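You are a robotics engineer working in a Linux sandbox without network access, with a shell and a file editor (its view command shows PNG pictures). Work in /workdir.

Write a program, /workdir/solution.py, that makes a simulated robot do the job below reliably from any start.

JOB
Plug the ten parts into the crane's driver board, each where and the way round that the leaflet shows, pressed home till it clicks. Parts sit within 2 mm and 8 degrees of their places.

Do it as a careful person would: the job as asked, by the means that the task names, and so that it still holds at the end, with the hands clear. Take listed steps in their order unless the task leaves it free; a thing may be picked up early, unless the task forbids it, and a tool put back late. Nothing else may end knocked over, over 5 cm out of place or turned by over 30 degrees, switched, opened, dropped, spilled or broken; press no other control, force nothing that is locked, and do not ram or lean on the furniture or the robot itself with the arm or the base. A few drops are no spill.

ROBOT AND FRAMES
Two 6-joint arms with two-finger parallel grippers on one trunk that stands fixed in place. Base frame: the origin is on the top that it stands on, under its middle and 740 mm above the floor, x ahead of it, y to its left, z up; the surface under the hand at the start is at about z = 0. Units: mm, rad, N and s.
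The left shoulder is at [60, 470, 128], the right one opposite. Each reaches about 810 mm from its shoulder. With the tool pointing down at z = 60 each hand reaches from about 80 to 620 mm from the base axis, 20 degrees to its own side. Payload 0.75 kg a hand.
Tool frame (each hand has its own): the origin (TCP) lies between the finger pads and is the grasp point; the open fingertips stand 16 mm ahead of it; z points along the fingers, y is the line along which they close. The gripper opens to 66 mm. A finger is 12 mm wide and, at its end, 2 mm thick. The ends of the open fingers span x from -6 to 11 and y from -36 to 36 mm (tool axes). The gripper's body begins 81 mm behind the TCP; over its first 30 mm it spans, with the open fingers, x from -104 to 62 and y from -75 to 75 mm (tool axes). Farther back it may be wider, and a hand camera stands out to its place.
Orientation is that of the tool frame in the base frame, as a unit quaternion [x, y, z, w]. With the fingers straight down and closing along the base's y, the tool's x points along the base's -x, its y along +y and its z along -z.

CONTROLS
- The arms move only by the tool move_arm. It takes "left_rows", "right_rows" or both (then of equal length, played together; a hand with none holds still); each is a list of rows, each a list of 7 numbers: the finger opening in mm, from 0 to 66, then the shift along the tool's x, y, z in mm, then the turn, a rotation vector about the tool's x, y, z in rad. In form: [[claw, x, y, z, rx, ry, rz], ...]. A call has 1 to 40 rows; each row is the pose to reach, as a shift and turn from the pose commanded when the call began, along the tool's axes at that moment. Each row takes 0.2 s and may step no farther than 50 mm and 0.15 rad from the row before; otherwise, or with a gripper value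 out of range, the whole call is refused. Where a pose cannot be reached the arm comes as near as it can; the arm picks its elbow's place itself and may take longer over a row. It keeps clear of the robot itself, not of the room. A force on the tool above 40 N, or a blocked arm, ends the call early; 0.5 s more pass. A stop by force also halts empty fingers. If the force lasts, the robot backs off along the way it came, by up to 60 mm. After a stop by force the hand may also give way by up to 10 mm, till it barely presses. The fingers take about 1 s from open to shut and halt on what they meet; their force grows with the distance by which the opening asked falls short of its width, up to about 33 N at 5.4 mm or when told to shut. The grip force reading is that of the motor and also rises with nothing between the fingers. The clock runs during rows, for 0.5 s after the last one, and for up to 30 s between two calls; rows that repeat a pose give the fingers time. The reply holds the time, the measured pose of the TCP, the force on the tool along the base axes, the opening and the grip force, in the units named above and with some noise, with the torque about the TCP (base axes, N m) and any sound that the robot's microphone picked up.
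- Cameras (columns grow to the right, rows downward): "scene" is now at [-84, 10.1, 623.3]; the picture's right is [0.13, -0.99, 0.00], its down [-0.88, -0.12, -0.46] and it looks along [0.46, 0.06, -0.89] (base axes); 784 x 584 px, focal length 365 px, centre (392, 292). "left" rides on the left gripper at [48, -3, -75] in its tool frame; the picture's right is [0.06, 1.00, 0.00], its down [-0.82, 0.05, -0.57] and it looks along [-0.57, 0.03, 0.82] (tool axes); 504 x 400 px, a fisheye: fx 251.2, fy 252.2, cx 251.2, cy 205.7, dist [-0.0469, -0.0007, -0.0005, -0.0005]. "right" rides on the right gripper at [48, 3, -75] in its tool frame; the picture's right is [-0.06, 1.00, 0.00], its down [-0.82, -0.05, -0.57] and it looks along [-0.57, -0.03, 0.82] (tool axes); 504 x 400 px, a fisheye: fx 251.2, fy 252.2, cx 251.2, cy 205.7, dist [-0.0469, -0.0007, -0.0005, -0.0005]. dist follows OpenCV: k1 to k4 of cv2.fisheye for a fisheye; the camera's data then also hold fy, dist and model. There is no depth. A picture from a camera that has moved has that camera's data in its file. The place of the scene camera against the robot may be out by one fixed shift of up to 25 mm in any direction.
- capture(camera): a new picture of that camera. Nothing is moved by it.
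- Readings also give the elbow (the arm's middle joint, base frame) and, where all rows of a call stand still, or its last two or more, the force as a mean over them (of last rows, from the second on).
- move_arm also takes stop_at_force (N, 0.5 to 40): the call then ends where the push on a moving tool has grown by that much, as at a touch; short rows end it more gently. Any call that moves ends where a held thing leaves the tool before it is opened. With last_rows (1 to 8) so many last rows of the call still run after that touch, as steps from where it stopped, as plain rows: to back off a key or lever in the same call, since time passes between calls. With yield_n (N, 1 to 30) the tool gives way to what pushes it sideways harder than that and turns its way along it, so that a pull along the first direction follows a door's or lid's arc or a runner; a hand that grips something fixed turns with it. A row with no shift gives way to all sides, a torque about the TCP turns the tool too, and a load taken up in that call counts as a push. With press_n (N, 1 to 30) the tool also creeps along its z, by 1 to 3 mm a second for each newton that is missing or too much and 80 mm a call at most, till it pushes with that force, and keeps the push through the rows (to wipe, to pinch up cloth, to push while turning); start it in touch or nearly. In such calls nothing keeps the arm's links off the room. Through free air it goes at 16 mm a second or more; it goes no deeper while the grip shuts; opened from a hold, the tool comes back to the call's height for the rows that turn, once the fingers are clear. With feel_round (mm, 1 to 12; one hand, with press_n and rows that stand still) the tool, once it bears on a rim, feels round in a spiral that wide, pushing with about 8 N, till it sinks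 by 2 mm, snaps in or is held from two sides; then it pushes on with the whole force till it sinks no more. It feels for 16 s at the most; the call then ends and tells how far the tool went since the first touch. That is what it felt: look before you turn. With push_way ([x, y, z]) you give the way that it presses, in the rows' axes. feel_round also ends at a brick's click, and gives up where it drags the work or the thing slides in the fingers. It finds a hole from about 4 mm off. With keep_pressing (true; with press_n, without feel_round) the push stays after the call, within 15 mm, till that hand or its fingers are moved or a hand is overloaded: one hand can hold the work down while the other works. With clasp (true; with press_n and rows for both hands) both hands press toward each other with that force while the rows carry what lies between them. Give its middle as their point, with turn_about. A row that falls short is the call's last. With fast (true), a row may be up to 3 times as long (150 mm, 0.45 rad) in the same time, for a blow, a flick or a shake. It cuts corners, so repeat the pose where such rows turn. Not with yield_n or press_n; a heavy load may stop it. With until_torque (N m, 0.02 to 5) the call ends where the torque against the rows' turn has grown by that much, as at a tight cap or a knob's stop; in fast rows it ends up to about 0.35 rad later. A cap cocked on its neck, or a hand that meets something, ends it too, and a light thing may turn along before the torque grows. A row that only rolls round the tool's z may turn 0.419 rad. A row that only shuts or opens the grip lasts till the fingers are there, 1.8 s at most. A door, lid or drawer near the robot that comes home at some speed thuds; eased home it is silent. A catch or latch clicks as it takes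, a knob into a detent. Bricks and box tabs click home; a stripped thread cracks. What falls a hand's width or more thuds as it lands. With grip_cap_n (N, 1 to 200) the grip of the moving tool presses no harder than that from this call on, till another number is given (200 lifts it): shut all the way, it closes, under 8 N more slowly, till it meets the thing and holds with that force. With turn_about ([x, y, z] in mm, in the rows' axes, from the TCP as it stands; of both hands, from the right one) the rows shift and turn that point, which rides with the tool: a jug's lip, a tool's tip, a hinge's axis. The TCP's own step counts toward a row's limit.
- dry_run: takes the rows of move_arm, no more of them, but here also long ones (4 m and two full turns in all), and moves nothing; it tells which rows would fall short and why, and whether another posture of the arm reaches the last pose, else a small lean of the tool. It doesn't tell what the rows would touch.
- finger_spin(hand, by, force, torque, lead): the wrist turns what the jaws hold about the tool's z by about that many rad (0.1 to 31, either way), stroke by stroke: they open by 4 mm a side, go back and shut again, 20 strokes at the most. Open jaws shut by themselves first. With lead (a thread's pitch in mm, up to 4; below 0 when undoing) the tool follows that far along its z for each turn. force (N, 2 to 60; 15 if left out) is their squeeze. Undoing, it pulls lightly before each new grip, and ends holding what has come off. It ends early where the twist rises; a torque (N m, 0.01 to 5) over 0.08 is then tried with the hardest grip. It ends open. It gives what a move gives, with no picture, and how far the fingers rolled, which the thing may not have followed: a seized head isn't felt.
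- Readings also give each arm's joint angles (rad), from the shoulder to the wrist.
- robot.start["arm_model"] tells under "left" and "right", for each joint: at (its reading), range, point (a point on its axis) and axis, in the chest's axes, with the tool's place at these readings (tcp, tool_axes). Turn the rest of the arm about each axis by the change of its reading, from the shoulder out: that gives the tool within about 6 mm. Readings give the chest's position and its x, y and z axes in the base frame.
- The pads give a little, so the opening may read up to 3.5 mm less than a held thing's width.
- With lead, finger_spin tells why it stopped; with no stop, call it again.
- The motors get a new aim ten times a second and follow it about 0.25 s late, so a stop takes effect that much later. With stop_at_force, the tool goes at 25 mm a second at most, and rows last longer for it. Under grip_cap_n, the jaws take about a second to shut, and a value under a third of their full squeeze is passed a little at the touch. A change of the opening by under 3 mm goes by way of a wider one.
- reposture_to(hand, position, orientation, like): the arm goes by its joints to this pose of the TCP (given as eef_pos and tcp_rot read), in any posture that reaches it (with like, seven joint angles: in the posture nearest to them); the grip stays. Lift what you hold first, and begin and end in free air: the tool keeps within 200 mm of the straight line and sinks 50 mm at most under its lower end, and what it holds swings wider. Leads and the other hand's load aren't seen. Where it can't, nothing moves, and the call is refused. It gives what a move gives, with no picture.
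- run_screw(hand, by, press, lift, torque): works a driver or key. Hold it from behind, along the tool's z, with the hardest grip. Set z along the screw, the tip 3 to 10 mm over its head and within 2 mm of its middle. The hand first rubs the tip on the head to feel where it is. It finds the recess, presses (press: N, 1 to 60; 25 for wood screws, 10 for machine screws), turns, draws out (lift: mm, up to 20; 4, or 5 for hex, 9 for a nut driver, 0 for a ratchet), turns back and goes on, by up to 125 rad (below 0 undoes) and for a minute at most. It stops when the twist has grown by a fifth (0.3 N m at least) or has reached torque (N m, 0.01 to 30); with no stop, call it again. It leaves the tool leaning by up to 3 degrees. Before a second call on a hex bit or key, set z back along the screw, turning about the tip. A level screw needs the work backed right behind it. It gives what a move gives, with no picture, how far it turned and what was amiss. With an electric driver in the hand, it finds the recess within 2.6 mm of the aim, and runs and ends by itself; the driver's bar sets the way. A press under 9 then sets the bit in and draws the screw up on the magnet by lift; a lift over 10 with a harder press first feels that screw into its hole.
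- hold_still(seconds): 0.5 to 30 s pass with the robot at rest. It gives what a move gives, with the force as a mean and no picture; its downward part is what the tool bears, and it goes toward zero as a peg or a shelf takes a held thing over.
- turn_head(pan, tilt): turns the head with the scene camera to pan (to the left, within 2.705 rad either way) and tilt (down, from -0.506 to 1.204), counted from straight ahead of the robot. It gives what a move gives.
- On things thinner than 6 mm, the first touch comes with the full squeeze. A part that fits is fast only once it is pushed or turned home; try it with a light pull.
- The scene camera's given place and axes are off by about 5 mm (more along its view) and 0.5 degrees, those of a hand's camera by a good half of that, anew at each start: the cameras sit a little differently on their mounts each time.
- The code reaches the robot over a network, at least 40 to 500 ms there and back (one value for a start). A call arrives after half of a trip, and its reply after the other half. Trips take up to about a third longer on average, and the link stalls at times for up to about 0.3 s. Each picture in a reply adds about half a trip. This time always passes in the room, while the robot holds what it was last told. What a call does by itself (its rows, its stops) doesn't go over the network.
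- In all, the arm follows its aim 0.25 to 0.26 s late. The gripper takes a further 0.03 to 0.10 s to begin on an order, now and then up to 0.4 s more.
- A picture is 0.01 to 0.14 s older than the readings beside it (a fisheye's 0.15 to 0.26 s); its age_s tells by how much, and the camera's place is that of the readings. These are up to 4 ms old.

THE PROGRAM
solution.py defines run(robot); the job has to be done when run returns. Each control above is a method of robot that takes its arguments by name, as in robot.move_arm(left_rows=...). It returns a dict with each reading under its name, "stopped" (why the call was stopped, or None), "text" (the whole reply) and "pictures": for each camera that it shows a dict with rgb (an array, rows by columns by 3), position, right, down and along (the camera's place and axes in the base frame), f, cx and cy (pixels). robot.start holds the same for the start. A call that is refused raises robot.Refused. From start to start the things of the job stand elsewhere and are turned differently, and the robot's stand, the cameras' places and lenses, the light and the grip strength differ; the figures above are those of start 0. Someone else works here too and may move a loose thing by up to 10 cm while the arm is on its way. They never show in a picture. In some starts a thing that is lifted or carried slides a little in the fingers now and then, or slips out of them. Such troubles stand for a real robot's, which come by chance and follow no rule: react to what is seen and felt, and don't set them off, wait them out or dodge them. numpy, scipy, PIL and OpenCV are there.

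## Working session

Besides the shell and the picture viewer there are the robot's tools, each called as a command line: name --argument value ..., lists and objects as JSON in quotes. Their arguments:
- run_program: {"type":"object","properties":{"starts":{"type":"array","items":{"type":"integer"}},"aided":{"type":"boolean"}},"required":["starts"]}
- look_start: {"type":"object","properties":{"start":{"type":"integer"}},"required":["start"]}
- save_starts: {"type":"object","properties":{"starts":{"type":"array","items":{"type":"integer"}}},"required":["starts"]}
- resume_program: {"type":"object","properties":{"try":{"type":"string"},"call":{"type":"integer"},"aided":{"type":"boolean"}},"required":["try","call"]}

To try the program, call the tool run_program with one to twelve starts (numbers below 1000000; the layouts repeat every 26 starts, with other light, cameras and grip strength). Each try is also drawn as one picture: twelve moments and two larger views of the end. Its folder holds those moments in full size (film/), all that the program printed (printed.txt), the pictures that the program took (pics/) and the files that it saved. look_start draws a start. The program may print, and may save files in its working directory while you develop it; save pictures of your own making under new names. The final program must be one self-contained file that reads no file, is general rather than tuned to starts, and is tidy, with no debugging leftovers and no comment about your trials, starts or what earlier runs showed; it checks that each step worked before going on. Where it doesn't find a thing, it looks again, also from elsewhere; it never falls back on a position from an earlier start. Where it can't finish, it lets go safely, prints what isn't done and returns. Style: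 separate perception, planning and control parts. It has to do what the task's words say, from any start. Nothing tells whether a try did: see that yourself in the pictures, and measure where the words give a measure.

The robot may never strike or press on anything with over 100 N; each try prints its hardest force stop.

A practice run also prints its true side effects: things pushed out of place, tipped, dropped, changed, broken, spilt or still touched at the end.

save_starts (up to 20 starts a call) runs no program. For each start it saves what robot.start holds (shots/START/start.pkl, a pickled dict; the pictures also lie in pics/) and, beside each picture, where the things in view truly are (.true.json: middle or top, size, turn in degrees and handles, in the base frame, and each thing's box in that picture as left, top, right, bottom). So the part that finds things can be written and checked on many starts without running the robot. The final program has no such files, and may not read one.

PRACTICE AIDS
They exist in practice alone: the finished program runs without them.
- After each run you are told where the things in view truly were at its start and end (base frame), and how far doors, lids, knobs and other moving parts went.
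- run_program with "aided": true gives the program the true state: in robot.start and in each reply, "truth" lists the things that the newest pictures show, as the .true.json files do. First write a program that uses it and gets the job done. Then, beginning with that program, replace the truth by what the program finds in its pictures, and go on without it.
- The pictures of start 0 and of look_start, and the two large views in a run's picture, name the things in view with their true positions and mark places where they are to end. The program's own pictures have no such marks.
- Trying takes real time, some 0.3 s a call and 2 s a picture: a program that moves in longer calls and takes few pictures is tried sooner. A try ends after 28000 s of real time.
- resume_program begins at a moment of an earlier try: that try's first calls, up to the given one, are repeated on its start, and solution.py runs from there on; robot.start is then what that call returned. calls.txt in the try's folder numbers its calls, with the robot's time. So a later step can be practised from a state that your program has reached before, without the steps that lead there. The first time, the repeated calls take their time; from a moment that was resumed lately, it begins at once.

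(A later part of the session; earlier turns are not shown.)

View /tmp/a.png

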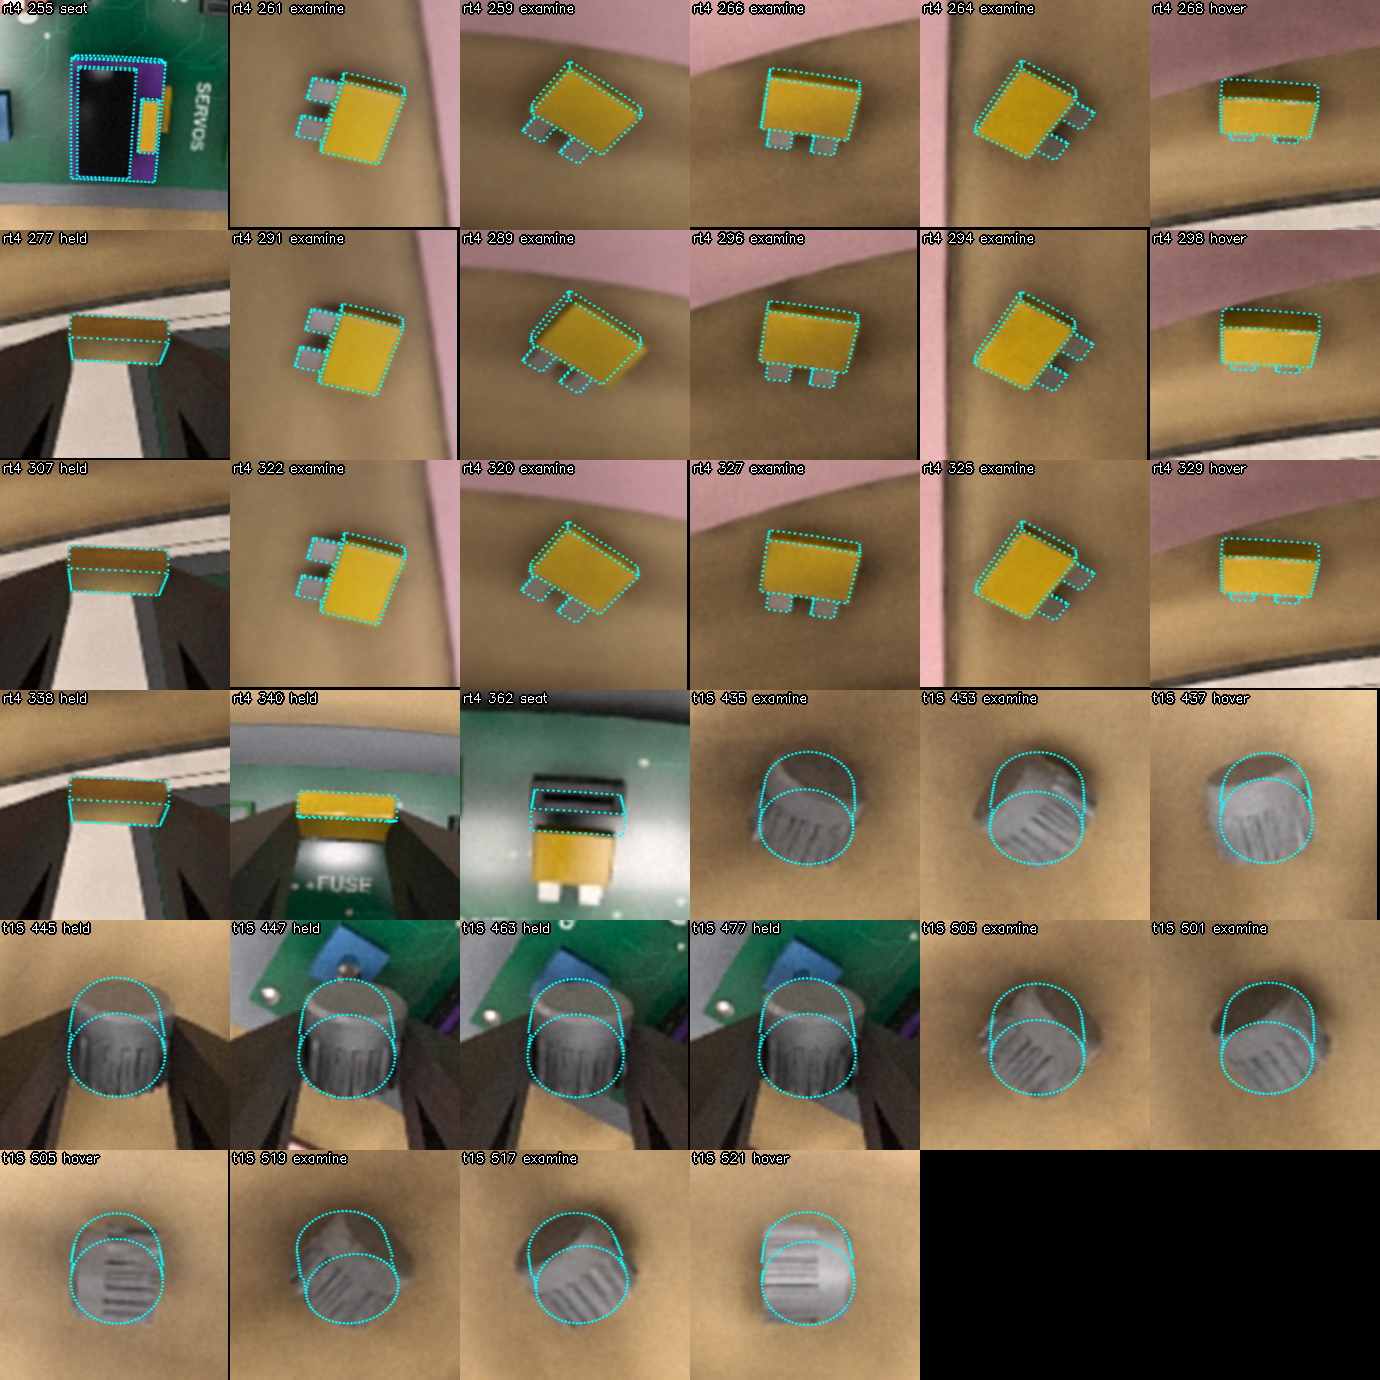

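```bash
cd /workdir && wc -l src/*.py && cat mk && ls dev runs | head -120
```

```text
   124 src/00_head.py
   177 src/10_shapes.py
    89 src/11_board_model.py
    49 src/12_arm_model.py
    39 src/13_hand_model.py
    85 src/20_picture.py
   169 src/21_table.py
   113 src/22_board.py
    91 src/23_calibration.py
   282 src/24_parts.py
   125 src/25_bench.py
   110 src/30_room.py
   150 src/31_route.py
   173 src/40_arm.py
   112 src/41_handling.py
    79 src/42_seek.py
    81 src/43_pick.py
    94 src/44_plug.py
   105 src/45_job.py
  2247 total
#!/bin/bash
# ./mk "only=['CPU'],resume='012'"  -> dev solution.py ; ./mk final -> the real one
cd /workdir
if [ "$1" = final ]; then python3 dev/build.py final; else python3 dev/build.py
printf 'import sys; sys.path.insert(0,"/workdir/dev")\nimport harness\ndef run(robot): harness.run(robot,%s)\n' "$1" > solution.py; fi
python3 -c "import sys;sys.path.insert(0,'dev');import sol"
dev:
C10.pkl
C10b.pkl
F.pkl
G.pkl
K.pkl
__pycache__
ba_board.py
band.py
base.py
build.py
cal0.py
calls.py
crops.py
dims.py
ed.py
ev.py
exp.py
fitA.py
fitG.py
harness.py
knobs.py
knobt.py
mont.py
mos.py
obs_006_start10.pkl
obs_006_start14.pkl
obs_006_start5.pkl
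obs_006_start7.pkl
parts0.py
print.b64
rect.py
sol.py
survey_test.py
viz.py
wb.py

runs:
005_start0
005_start10
005_start5
005_start7
006_start10
006_start14
006_start5
006_start7
009_start12
009_start14
012_start12
012_start14
012_start4
012_start7
013_start1
013_start12
013_start14
013_start6
014_start0
014_start10
014_start15
014_start2
014_start3
014_start4
014_start5
014_start7
014_start8
014_start9
```

```bash
cd /workdir && cat src/00_head.py src/10_shapes.py src/11_board_model.py src/12_arm_model.py
```

```text
"""Plug the ten parts into the crane's driver board, in the leaflet's order.

The file has five parts:
  geometry     small helpers for poses
  models       the shapes of the parts, the board and the hand, and the arm's kinematics
  perception   finding the board, the parts and the fingers in pictures; calibration
  planning     clearance checks, grasps, and regrasps for parts that lie the wrong way
  control      arm motion, picking, placing, plugging, and the job as a whole
Lengths are in mm and angles in rad. A pose is a 4 x 4 matrix; `a_in_b` maps a's points to b.
"""
import base64
import contextlib
import itertools
import re
import zlib
from dataclasses import dataclass

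import cv2
import numpy as np
from scipy.spatial.transform import Rotation

cv2.setNumThreads(1)

# ======================================================================================
# Geometry
# ======================================================================================

DEG = np.pi / 180
EYE = np.eye(3)
X, Y, Z = EYE
HALF_TURN = np.diag([-1.0, -1.0, 1.0, 1.0])


def rot(vector):
    """The rotation matrix of a rotation vector."""
    return cv2.Rodrigues(np.asarray(vector, float))[0]


def rots(axis, angles):
    """The rotation matrices of an array of angles about one axis."""
    angles, along = np.asarray(angles)[..., None, None], np.outer(axis, axis)
    return along + np.cos(angles) * (EYE - along) + np.sin(angles) * (rot(axis * np.pi / 2) - along)


def rotvec(matrix):
    return Rotation.from_matrix(matrix[:3, :3]).as_rotvec()


def turn_angle(a, b):
    """The angle between the orientations of two poses or rotation matrices."""
    return np.arccos(np.clip((np.sum(a[:3, :3] * b[:3, :3]) - 1) / 2, -1, 1))


def pose(turn=EYE, shift=(0, 0, 0)):
    out = np.eye(4)
    out[:3, :3], out[:3, 3] = turn, shift
    return out


def invert(frame):
    return pose(frame[:3, :3].T, -frame[:3, :3].T @ frame[:3, 3])


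def apply(frame, points):
    return np.asarray(points) @ frame[:3, :3].T + frame[:3, 3]


def shifted(frame, shift):
    return pose(frame[:3, :3], frame[:3, 3] + shift)


def turned(frame, turn, about):
    """A pose turned about a point, both given in the outer frame."""
    return pose(turn, about - turn @ about) @ frame


def nudge(step):
    """The pose of a six-vector: shift, then rotation vector."""
    return pose(rot(step[3:6]), step[:3])


def difference(a, b):
    """The six-vector that takes pose a to pose b, in a's axes."""
    step = invert(a) @ b
    return np.r_[step[:3, 3], rotvec(step)]


def norm(vectors):
    return np.sqrt(np.sum(np.square(vectors), -1))


def unit(vectors):
    return vectors / (norm(vectors)[..., None] + 1e-12)


def swing(a, b):
    """The least rotation that takes direction a to direction b."""
    axis = np.cross(a, b)
    if norm(axis) < 1e-6:
        axis = 1e-9 * np.cross(a, EYE[np.argmin(np.abs(a))])
    return rot(axis / norm(axis) * np.arctan2(norm(axis), a @ b))


def heading(vectors):
    return np.arctan2(vectors[..., 1], vectors[..., 0])


def wrap(angle):
    return (angle + np.pi) % (2 * np.pi) - np.pi


def box_corners(low, high):
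    return np.array(list(itertools.product(*zip(low, high))), float)


def box_distance(points, low, high):
    """Signed distance from points to an axis-aligned box."""
    beyond = np.maximum(low - points, points - high)
    return norm(np.maximum(beyond, 0)) + np.minimum(beyond.max(-1), 0)


def peak_offset(before, at, after):
    """Where between its neighbours a sampled maximum lies."""
    return np.clip(0.5 * (before - after) / np.minimum(before - 2 * at + after, -1e-9), -1, 1)


def hidden_by(points, eye, lows, highs):
    """Which points have one of the axis-aligned boxes between them and the eye."""
    rate = 1 / (eye - points + 1e-9).T[:, None]
    first = (np.transpose(lows)[..., None] - points.T[:, None]) * rate
    second = (np.transpose(highs)[..., None] - points.T[:, None]) * rate
    enter = np.maximum(np.minimum(first, second).max(0), 0)
    leave = np.minimum(np.maximum(first, second).min(0), 1)
    return np.any(enter < leave, 0)


# ======================================================================================
# Models
# ======================================================================================

# ---- The parts (z up from the tips of the pins, x and y as the board's when plugged in) ----

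AIR, BODY, RIBS, DARK, METAL, PINS, TAB = range(7)  # how a piece looks; BODY is the part's own colour


class Piece:
    """A box or an upright cylinder. One with no thickness is a mark on another's face."""

    def __init__(self, look, size, heights, at=(0, 0), round_=False):
        self.look = look
        self.low = np.r_[np.subtract(at, np.divide(size, 2)), heights[0]]
        self.high = np.r_[np.add(at, np.divide(size, 2)), heights[1]]
        self.round = round_
        self.flat = bool(np.any(self.low == self.high))
        self.facing = None
        if round_:
            angles = np.linspace(0, 2 * np.pi, 12 if size[0] < 8 else 36, endpoint=False)
            ring = np.c_[np.cos(angles), np.sin(angles)]
        else:
            ring = np.array([(1, 1), (-1, 1), (-1, -1), (1, -1)])
        self.ring = at + ring * size / 2
        self.corners = np.array([(*xy, z) for z in heights for xy in self.ring])

    def edges(self):
        """Each edge as its ends, and for both faces at it their normal and their extent."""
        bottom, top = np.split(self.corners, 2)
        rise = top[0] - bottom[0]
        for i in range(len(top)):
            side, before = top[i] - top[i - 1], top[i - 1] - top[i - 2]
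            out = unit(np.cross(side, Z))
            inward = -out * (self.high - self.low)
            yield top[i - 1], top[i], Z, out, inward, -rise, False
            if rise[2] > 0:
                yield bottom[i - 1], bottom[i], -Z, out, inward, rise, False
                yield bottom[i - 1], top[i - 1], unit(np.cross(before, Z)), out, -before, side, self.round


class Shape:
    """A part's pieces, with points along their edges for fitting it to pictures."""

    def __init__(self, pieces, seam=None, spacing=1.2):
        """At the height `seam` two pieces meet without a clear edge."""
        self.pieces = pieces
        self.solids = [p for p in pieces if not p.flat]
        self.corners = np.concatenate([p.corners for p in self.solids])
        self.low, self.high = self.corners.min(0), self.corners.max(0)
        self.centre = (self.low + self.high) / 2
        self.radius = norm(self.corners - self.centre).max()
        self.levels = sorted({p.low[2] for p in self.solids})
        rows = []
        for index, piece in enumerate(pieces):
            if piece.flat:
                piece.facing = (piece.low == piece.high) * np.sign(piece.low - self.centre)
            for a, b, *faces, smooth in piece.edges() if piece.look != PINS else ():
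                if piece.flat:
                    faces = [piece.facing, 0 * Z, 0 * Z, 0 * Z]
                count = int(round(norm(b - a) / spacing + 0.3 * piece.round))
                for share in (np.arange(count) + 0.5) / max(count, 1):
                    rows.append(np.r_[a + share * (b - a), unit(b - a), np.ravel(faces), smooth, index])
        rows = np.array([row for row in rows if row[2] != seam])
        rows = rows[np.unique(rows[:, :3].round(3), axis=0, return_index=True)[1]]
        self.points, self.along = rows[:, :3], rows[:, 3:6]
        self.normals, self.extents = rows[:, 6:12].reshape(-1, 2, 3), rows[:, 12:18].reshape(-1, 2, 3)
        self.smooth, self.owner = rows[:, 18] > 0, rows[:, 19].astype(int)
        boxes = [p for p in self.solids if p.look != PINS and not p.round]
        self.blocks = (np.reshape([p.low + 0.02 for p in boxes], (-1, 3)),
                       np.reshape([p.high - 0.02 for p in boxes], (-1, 3)))

    def visible_edges(self, eye):
        """The edge points seen from the eye, and which of their two faces are."""
        front = np.einsum("nfk,nk->nf", self.normals, eye - self.points) > 0
        index = np.flatnonzero(front.any(1) & ~(self.smooth & front.all(1)))
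        index = index[~hidden_by(self.points[index], eye, *self.blocks)]
        return index, front[index]

    def far_to_near(self, eye):
        level = np.searchsorted(self.levels, eye[2]) - 1
        solids = sorted(self.solids, reverse=True, key=lambda p: (
            abs(self.levels.index(p.low[2]) - level), np.hypot(*(p.low + p.high - 2 * eye)[:2])))
        return solids + [p for p in self.pieces if p.flat and p.facing @ (eye - p.low) > 0]


def module_pieces(size, pin_row, *on_top):
    length, offset = pin_row
    return [Piece(PINS, (length, 1), (0, 6.2), (0, -offset)), Piece(PINS, (length, 1), (0, 6.2), (0, offset)),
            Piece(DARK, np.subtract(size, 1), (6.2, 11.8)), Piece(BODY, size, (11.8, 14)), *on_top]


def plug_pieces(poles):
    pieces = [Piece(BODY, (5.08 * poles - 0.2, 9.7), (0, 5.8)), Piece(BODY, (5.08 * poles + 2.7, 13.7), (5.8, 20.7))]
    for x in 5.08 * (np.arange(poles) - (poles - 1) / 2):
        pieces.append(Piece(METAL, (3.5, 3.5), (21.3, 21.3), (x, 0), round_=True))
        pieces += [Piece(DARK, (3.4, 0), (9.8, 14.2), (x, y)) for y in (-7, 7)]
    return pieces


@dataclass(eq=False)
class Kind:
    """A sort of part."""
    name: str
    shape: Shape
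    tint: tuple  # of its body, see tint()
    turns: int  # in how many ways round it looks and fits the same
    ups: tuple  # its axes that may point up when it lies about
    girth: tuple  # its widths along x and y where it is gripped
    waist: float  # the height at which it is gripped

    def middle(self, part):
        return apply(part, self.shape.centre)

    def bottom(self, part):
        return apply(part, self.shape.corners)[:, 2].min()

    def block(self, part):
        return part, self.shape.low, self.shape.high

    def lying(self, up, yaw, place):
        """Its pose when it lies with that axis up on a point of the floor."""
        part = pose(rot(Z * yaw) @ swing(up, Z), place) @ pose(shift=-self.shape.centre)
        return shifted(part, Z * (place[2] - self.bottom(part)))

    def alike(self, part):
        """The poses that cannot be told from this one."""
        return [part @ pose(rot(Z * 2 * np.pi * turn / self.turns)) for turn in range(self.turns)]

    def apart(self, part, other):
        """The angle by which two of its poses differ."""
        return min(turn_angle(same, other) for same in self.alike(part))


ANY_SIDE = (Z, -Z, X, -X, Y, -Y)
PROCESSOR = Kind("processor module", Shape(module_pieces(
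    (44, 20), (38, 7.62), Piece(METAL, (7.5, 7.6), (14, 18.2), (-18.7, 0)),
    Piece(DARK, (9, 9), (14, 15.2), (2.5, 0)), Piece(METAL, (4.1, 4.1), (14, 15.7), (15, 0)))),
    (-0.3, -0.45), 1, ANY_SIDE, (44, 20), 11.3)
AMPLIFIER = Kind("amplifier module", Shape(module_pieces(
    (22, 17), (18, 6.35), Piece(METAL, (12, 12.1), (14, 23.3), (-3, 0)),
    Piece(METAL, (4.8, 5.6), (14, 17.5), (7.5, 0)))),
    (0.72, 0.0), 1, ANY_SIDE, (22, 17), 11.3)
DISPLAY = Kind("display module", Shape(module_pieces(
    (38, 26), (20, 10.16), Piece(DARK, (33.8, 15.8), (14, 16.5), (0, -3)),
    Piece(TAB, (16.1, 5), (14, 16.5), (0, 9.5)))),
    (0.35, -0.62), 1, ANY_SIDE, (38, 26), 11.3)
FUSE = Kind("flat fuse", Shape([
    Piece(METAL, (5.1, 0.7), (0, 5.9), (-4.9, 0)), Piece(METAL, (5.1, 0.7), (0, 5.9), (4.9, 0)),
    Piece(BODY, (18.6, 4.7), (5.9, 18.9))]),
    (0.2, 0.65), 2, (Y, -Z, X), (19, 5), 12.6)
SHORT_PLUG = Kind("short terminal plug", Shape(plug_pieces(2)),
                  (-0.62, 0.5), 2, (Z, -Z, X, Y), (13.2, 14), 13.5)
LONG_PLUG = Kind("long terminal plug", Shape(plug_pieces(5)),
                 (-0.62, 0.5), 2, (Z, -Z, X, Y), (28.4, 14), 13.5)
RELAY = Kind("plug-in relay", Shape([
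    Piece(PINS, (1, 20), (0, 6), (-4, 0)), Piece(PINS, (1, 20), (0, 6), (4, 0)),
    Piece(BODY, (13.7, 27.6), (6, 27.9))]),
    (0.5, 0.33), 2, (Z, -Z, X, Y), (14, 28), 18.0)
KNOB = Kind("speed knob", Shape([
    Piece(RIBS, (18.6, 18.6), (0, 10), round_=True), Piece(METAL, (17.7, 17.7), (10, 15.8), round_=True),
    Piece(BODY, (17.7, 17.7), (15.8, 15.8), round_=True), Piece(BODY, (18.6, 18.6), (0, 0), round_=True),
    Piece(DARK, (6.6, 6.6), (0, 0), round_=True)], seam=10),
    (0.02, -0.02), 12, (Z, -Z, X), (19, 19), 8.0)
KINDS = (PROCESSOR, AMPLIFIER, DISPLAY, FUSE, SHORT_PLUG, LONG_PLUG, RELAY, KNOB)


# ---- The board (x along its print, z up from the printed face) -------------------------

BOARD_TOP = 19.0  # over the table
BOARD_HALF = np.array([95.0, 60.0])
PLATE = (np.array([-110.0, -75.0, -BOARD_TOP]), np.array([110.0, 75.0, -10.0]))
PRINT_SCALE = 4  # pixels per mm
PRINTED_WORDS = (  # one bit per pixel, deflated
    "eNrtnb9uG7kWxg+XF+EWC3PLLQxzH2HLFIa4j3IfwaULYTiCCpV6BD9KKKhwue3tQq2KlKGRIjRC8eyhNrb+BQvM7MxF"
    "ivMzUlCOPw0PPx6SMwMSgGEYhmEYhmEYhmEYhmEYhmEYhmEYhmEYhmEYhmEYhmEY5rshy6KwBShg2+HVBS7oB2GL3oUx"
    "5Nc4R/SICdMIwcFtFojRIY4jvylQMLniMJ/+RuYB5F1AIGWbDZbT31CLy1b/S3kTXUuRseQfPLt69DLog51k/fopYCeD"
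    "6WKjpcAXiWd/KLEVSfujcgGPM+xkMFKluKwRqYHDmamoV6hw/D/bZ9xg7Na2mDUZ84+22DPrUG2sPIiJrLzDiB2Dj0lh"
    "cI+h0WdWcR7MLB538GAxNt3kFSaJ0W6Tk2cXRrVRm6MaNSIabG1HZ2IWu2QC4sOZvCkg41GNLCQKo/Ed5XGWbhX12/dn"
    "1iEtkY/kjZ9SVXXsGHvM0ytJ9V5cODOCK8cebuQWVUfjoynXEqJCefaHgrKQKcethCLiI3aKDvnt75hTcji7LrKSxhP5"
    "FUU/D5fvQOFxjtMhywHlbXscMJFkKjCgPJnwONKZujgl7qHU39hQu+4rt+Tid9itaf+xQwewR3nuhlysqfcNNOZX4x/3"
    "ojdQ3bvolpL/aZyPIE87KTXtbCh5cBFEhNEwpP3bePLCA8MwzHfPZFC132/Oym7AVCja/5r2tOyGHCTC3em0NtzZIReZ"
    "d3f6ZHi8iyYP2ZDxdEC2NPMdUJ7k0tmywww5Iidaj56W9YC3P2gifXM+sR5QXhXQ5+UB5WkWrdrT8pDyAr30J+UwpDyk"
    "KE6Mn6MecoJ0fytOnDm91WFA+WsNJzdrbrUeMulcSX+yZLlSjzigvKL16HGw34jPOKR14O7sNuITDtm2cNGPBA/ZDMMw"
    "DMMwDMMw/18kwtfHPZKWfCYonO2Xfna//vt7Veii6nsHTaHHDBO4l/VRls0aV5jfCu9SfSTqinqAu/rCQNtX/gkRbDsR"
    "a0xgUeEGsdBiudQnc64+SJ5iMX0faCnMWJ+S29lmL7/AiIhton8Kk8UtholD3fclFonZYTTRhIQA5sM6gdPoMy6DTMUs"
    "njHeWFCh9JTPV3aedNJxSvI6CKqCxNA4GWWyerbbJWNaGW0/eZFBr7Kin4lrQUXIYGYUFQdJJv3om9LopRex702oXGte"
    "H3da4+uLOw60z9laaESW22AboxcBUt+bUA3I1EhyO7VfK9DbP1XIEwqIEUV8SZbU1xka1VPegqjvwPjqwQguGZzvitba"
    "6xZhR186X68oWMuezjQtVPlosRq/PnNeYVEfF0H5/dtDC/8Uar/qKU9BddgiXXU1/v6Jc/26dZTBeos4Dy66orHnLTQV"
    "qDN56pjvUvW22ZLxKQ/5RG4J5h2uoo2WulhPeRkpItT79TLX93PUc+27rQtTkVTUDxioU5Dxn1Nf4/9g6strj+tSu47Y"
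    "kfEXwVA/SoKMv4pTlXQr0rRnznT6jw0ll88bpFYWbSmgZ1FHcj80eh3SRGZyZep7397ih9DY+ZfoyHziuVCgfVZJPWew"
    "y02YkP8pgFPVs9tq/BTMA+yieSTrIBpch4lIglIyNUrUum0E5okMfXNmjOoRJvd6TQOLo4wfgqZc4fYZ/149ekufauh7"
    "c5c8Jzz85xfh9xdMXexX2V7v359C/4tYeV2Hmd6vHZjX6zK5vr9n49dUfXiTQfZM9wzDMAzDMAzDMAzDMAzDMAzDMAzD"
    "MAzDMAzDMAzDMAzDMAzDMAzDMAzDMAzDMAzD/HtUCyKNJ2/qPh6y67aurp7a8/vFx1MA/b9DUbZgipzjuut+I7jBrb+/"
    "/HgBGsPbl6Lw1wbnHzB03RCkbtcTbi8//uAVpsn1i3y4qfucYDAdr96lqYs3l/KfgvITe/VSTvphlrBuZ9NR/seJzZen"
    "SbmnKIN+t3wpNxrb7Ap03VFjAjemXO7yYWMSUR6OnrJL9NZi23VHDQN6WaS/tOEU6uFfL99r6gZLDzbBfVf5ekrPRZVV"
    "acD5w/kumppVv18g3HaT1y2FYHZRZVF3m4ru1eZ0DVF9XKHvuP++CgI/h8veTnEx3r7aXJJt5OdgYse9XkQUdPGX+884"
    "9DoctqsSyRbxJcrUdYum8nOB3HxDPqqgDkcDJYMiJShd91ByOIVvnADkKBhR7l7lpwp9bn5zXY1vcEL/Lj62iKssDtW6"
    "lVvMFl3XE2wUXp0c93QwesQ4fU0XN2JTdybDtmPOrwlZXsqrbJJN129eyxDr7mrYdjQ+WPjmaRJvz8PwsylCYvvTWOOV"
    "THWPLoZhGOZ7Yz9GjHG27X70Sm5T9BOOdHgcTdsQlzvMI8ovMuI48rLKz7PFcYIvqvwKzWCnAF7McetM6P1YbVvPtk3u"
    "I460lKYZG80KP+XxrPMxmycso8nPio4jOhNGNP5+9bVFHMn4gH+CqRv8jpQxradJrR1N/is/AcMwDMMwDDMkfwGZSmby")
WORD_PATCHES = [(62, 28), (74, 28), (-76, 26), (-41, 26), (26, 18), (-6, 18), (-76, 4), (-63, 4),
                (-49, 4), (-36, 4), (-22, 4), (-8, 4), (17, -44), (27, -44), (-60, -44),
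                (-12, -44), (48, -52)]
PRINTED_DOTS = [
    (15.39, 53.87), (38.84, 52.27), (-27.20, 49.92), (11.01, 48.49), (39.97, 48.22),
    (7.55, 32.83), (-51.81, 25.21), (-56.47, 24.70), (5.08, 20.08), (-77.78, 19.46),
    (-40.18, 17.80), (-85.37, 16.14), (-13.70, 14.65), (12.06, 12.18), (-29.60, 9.57),
    (28.65, 8.43), (-53.85, -3.72), (20.18, -6.76), (-31.15, -10.21), (-29.81, -17.83),
    (42.37, -21.97), (-28.58, -30.27), (-33.08, -31.63)]


@dataclass(eq=False)
class Socket:
    """A place on the board. The socket is a block of that size, with its mouth on top."""
    label: str
    kind: Kind
    at: tuple
    size: tuple
    mouth: float = 7.0
    depth: float = 6.0

    def seat(self, lift=0.0):
        """The pose on the board of a part that is home, or so far above."""
        return pose(shift=(*self.at, self.mouth - self.depth + lift))

    def block(self):
        half = np.divide(self.size, 2)
        return pose(shift=(*self.at, 0)), np.r_[-half, 0], np.r_[half, self.mouth]


SOCKETS = (  # in the leaflet's order
    Socket("CPU", PROCESSOR, (-60, -28), (42.4, 20.4)),
    Socket("SLEW", AMPLIFIER, (-12, -28), (22, 18)),
    Socket("HOIST", AMPLIFIER, (22, -28), (22, 18)),
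    Socket("display", DISPLAY, (66, 0), (24.4, 25.6)),
    Socket("FUSE", FUSE, (-42, 42), (20, 7.5)),
    Socket("5 V", SHORT_PLUG, (-76, 42), (14.2, 14.2)),
    Socket("SERVOS", LONG_PLUG, (68, 44), (29.4, 14.2)),
    Socket("K1", RELAY, (-6, 36), (13.2, 24.4)),
    Socket("K2", RELAY, (26, 36), (13.2, 24.4)),
    Socket("SPEED", KNOB, (68, -42), (6, 6), 16.5, 9.5))


# ---- Other things on the table ---------------------------------------------------------

MAT_HALF, MAT_TOP = np.array([115.0, 110.0]), 6.0
LEAFLET_LEAN = 33 * DEG
WOOD_CHROMA = np.array([0.205, 0.34])  # see chroma()
ROBOT_BLOCKS = [(pose(rot(Z * turn), (x, y, 0)), np.array([-long, -short, 0]), np.array([long, short, height]))
                for x, y, long, short, height in ((0, 0, 30, 18, 700), (0, 0, 52, 32, 10),
                                                  (60, 470, 125, 80, 30), (60, -470, 125, 80, 30),
                                                  (60, 470, 75, 50, 160), (60, -470, 75, 50, 160))
                for turn in (0, np.pi / 2)]


# ---- The arm -------------------------------------------------------------------------

TOOL_DOWN = np.diag([-1.0, 1.0, -1.0])


class Kinematics:
    """A six-joint arm with a ball wrist. Its roll joints count anticlockwise on both arms."""

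    def __init__(self, start, side):
        model = {key: np.array(value) for key, value in start["arm_model"][side].items()}
        used = [0, 1, 3, 4, 5, 6]
        shoulder, elbow, wrist = model["point"][[1, 3, 5]]
        self.shoulder = shoulder + start["chest position"]
        self.upper, self.fore = norm(elbow - shoulder), norm(wrist - elbow)
        self.hand = norm(model["tcp"] - wrist)
        self.crank = np.arcsin((elbow - shoulder) @ np.cross(model["axis"][1], Z) / self.upper)
        self.crank -= model["at"][1]
        self.low, self.high = model["range"][used].T + np.array([[0.08], [-0.08]])
        self.low[2], self.low[4] = self.crank + 0.42, 0.3  # keep off the two singular postures

    def links(self, q):
        """Elbow, wrist and tool pose at the joint angles q."""
        turn = rot(Z * q[0])
        lean = q[1] + self.crank
        elbow = self.shoulder + turn @ [self.upper * np.sin(lean), 0, self.upper * np.cos(lean)]
        turn = turn @ rot(Y * (q[1] + q[2]))
        wrist = elbow + turn[:, 2] * self.fore
        turn = turn @ rot(Z * q[3]) @ rot(Y * q[4]) @ rot(Z * q[5])
        return elbow, wrist, pose(turn, wrist + turn[:, 2] * self.hand)

    def forward(self, q):
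        return self.links(q)[2]

    def inverse(self, tools):
        """Joint angles with the elbow up, for one pose or many; straight where a pose is too far."""
        wrist = tools[..., :3, 3] - self.hand * tools[..., :3, 2] - self.shoulder
        cosine = (norm(wrist) ** 2 - self.upper ** 2 - self.fore ** 2) / (2 * self.upper * self.fore)
        bend = np.arccos(np.clip(cosine, -1, 1))
        lean = np.arctan2(norm(wrist[..., :2]), wrist[..., 2])
        lean -= np.arctan2(self.fore * np.sin(bend), self.upper + self.fore * np.cos(bend))
        rest = rots(-Y, lean + bend) @ rots(-Z, heading(wrist)) @ tools[..., :3, :3]
        return np.stack([heading(wrist), lean - self.crank, bend + self.crank, heading(rest[..., 2]),
                         np.arccos(np.clip(rest[..., 2, 2], -1, 1)), heading(rest[..., 2, :] * [-1, 1, 1])], -1)

    def leeway(self, q):
        """How far the joint that is nearest to a limit is from it."""
        return np.minimum(q - self.low, self.high - q).min(-1)
```

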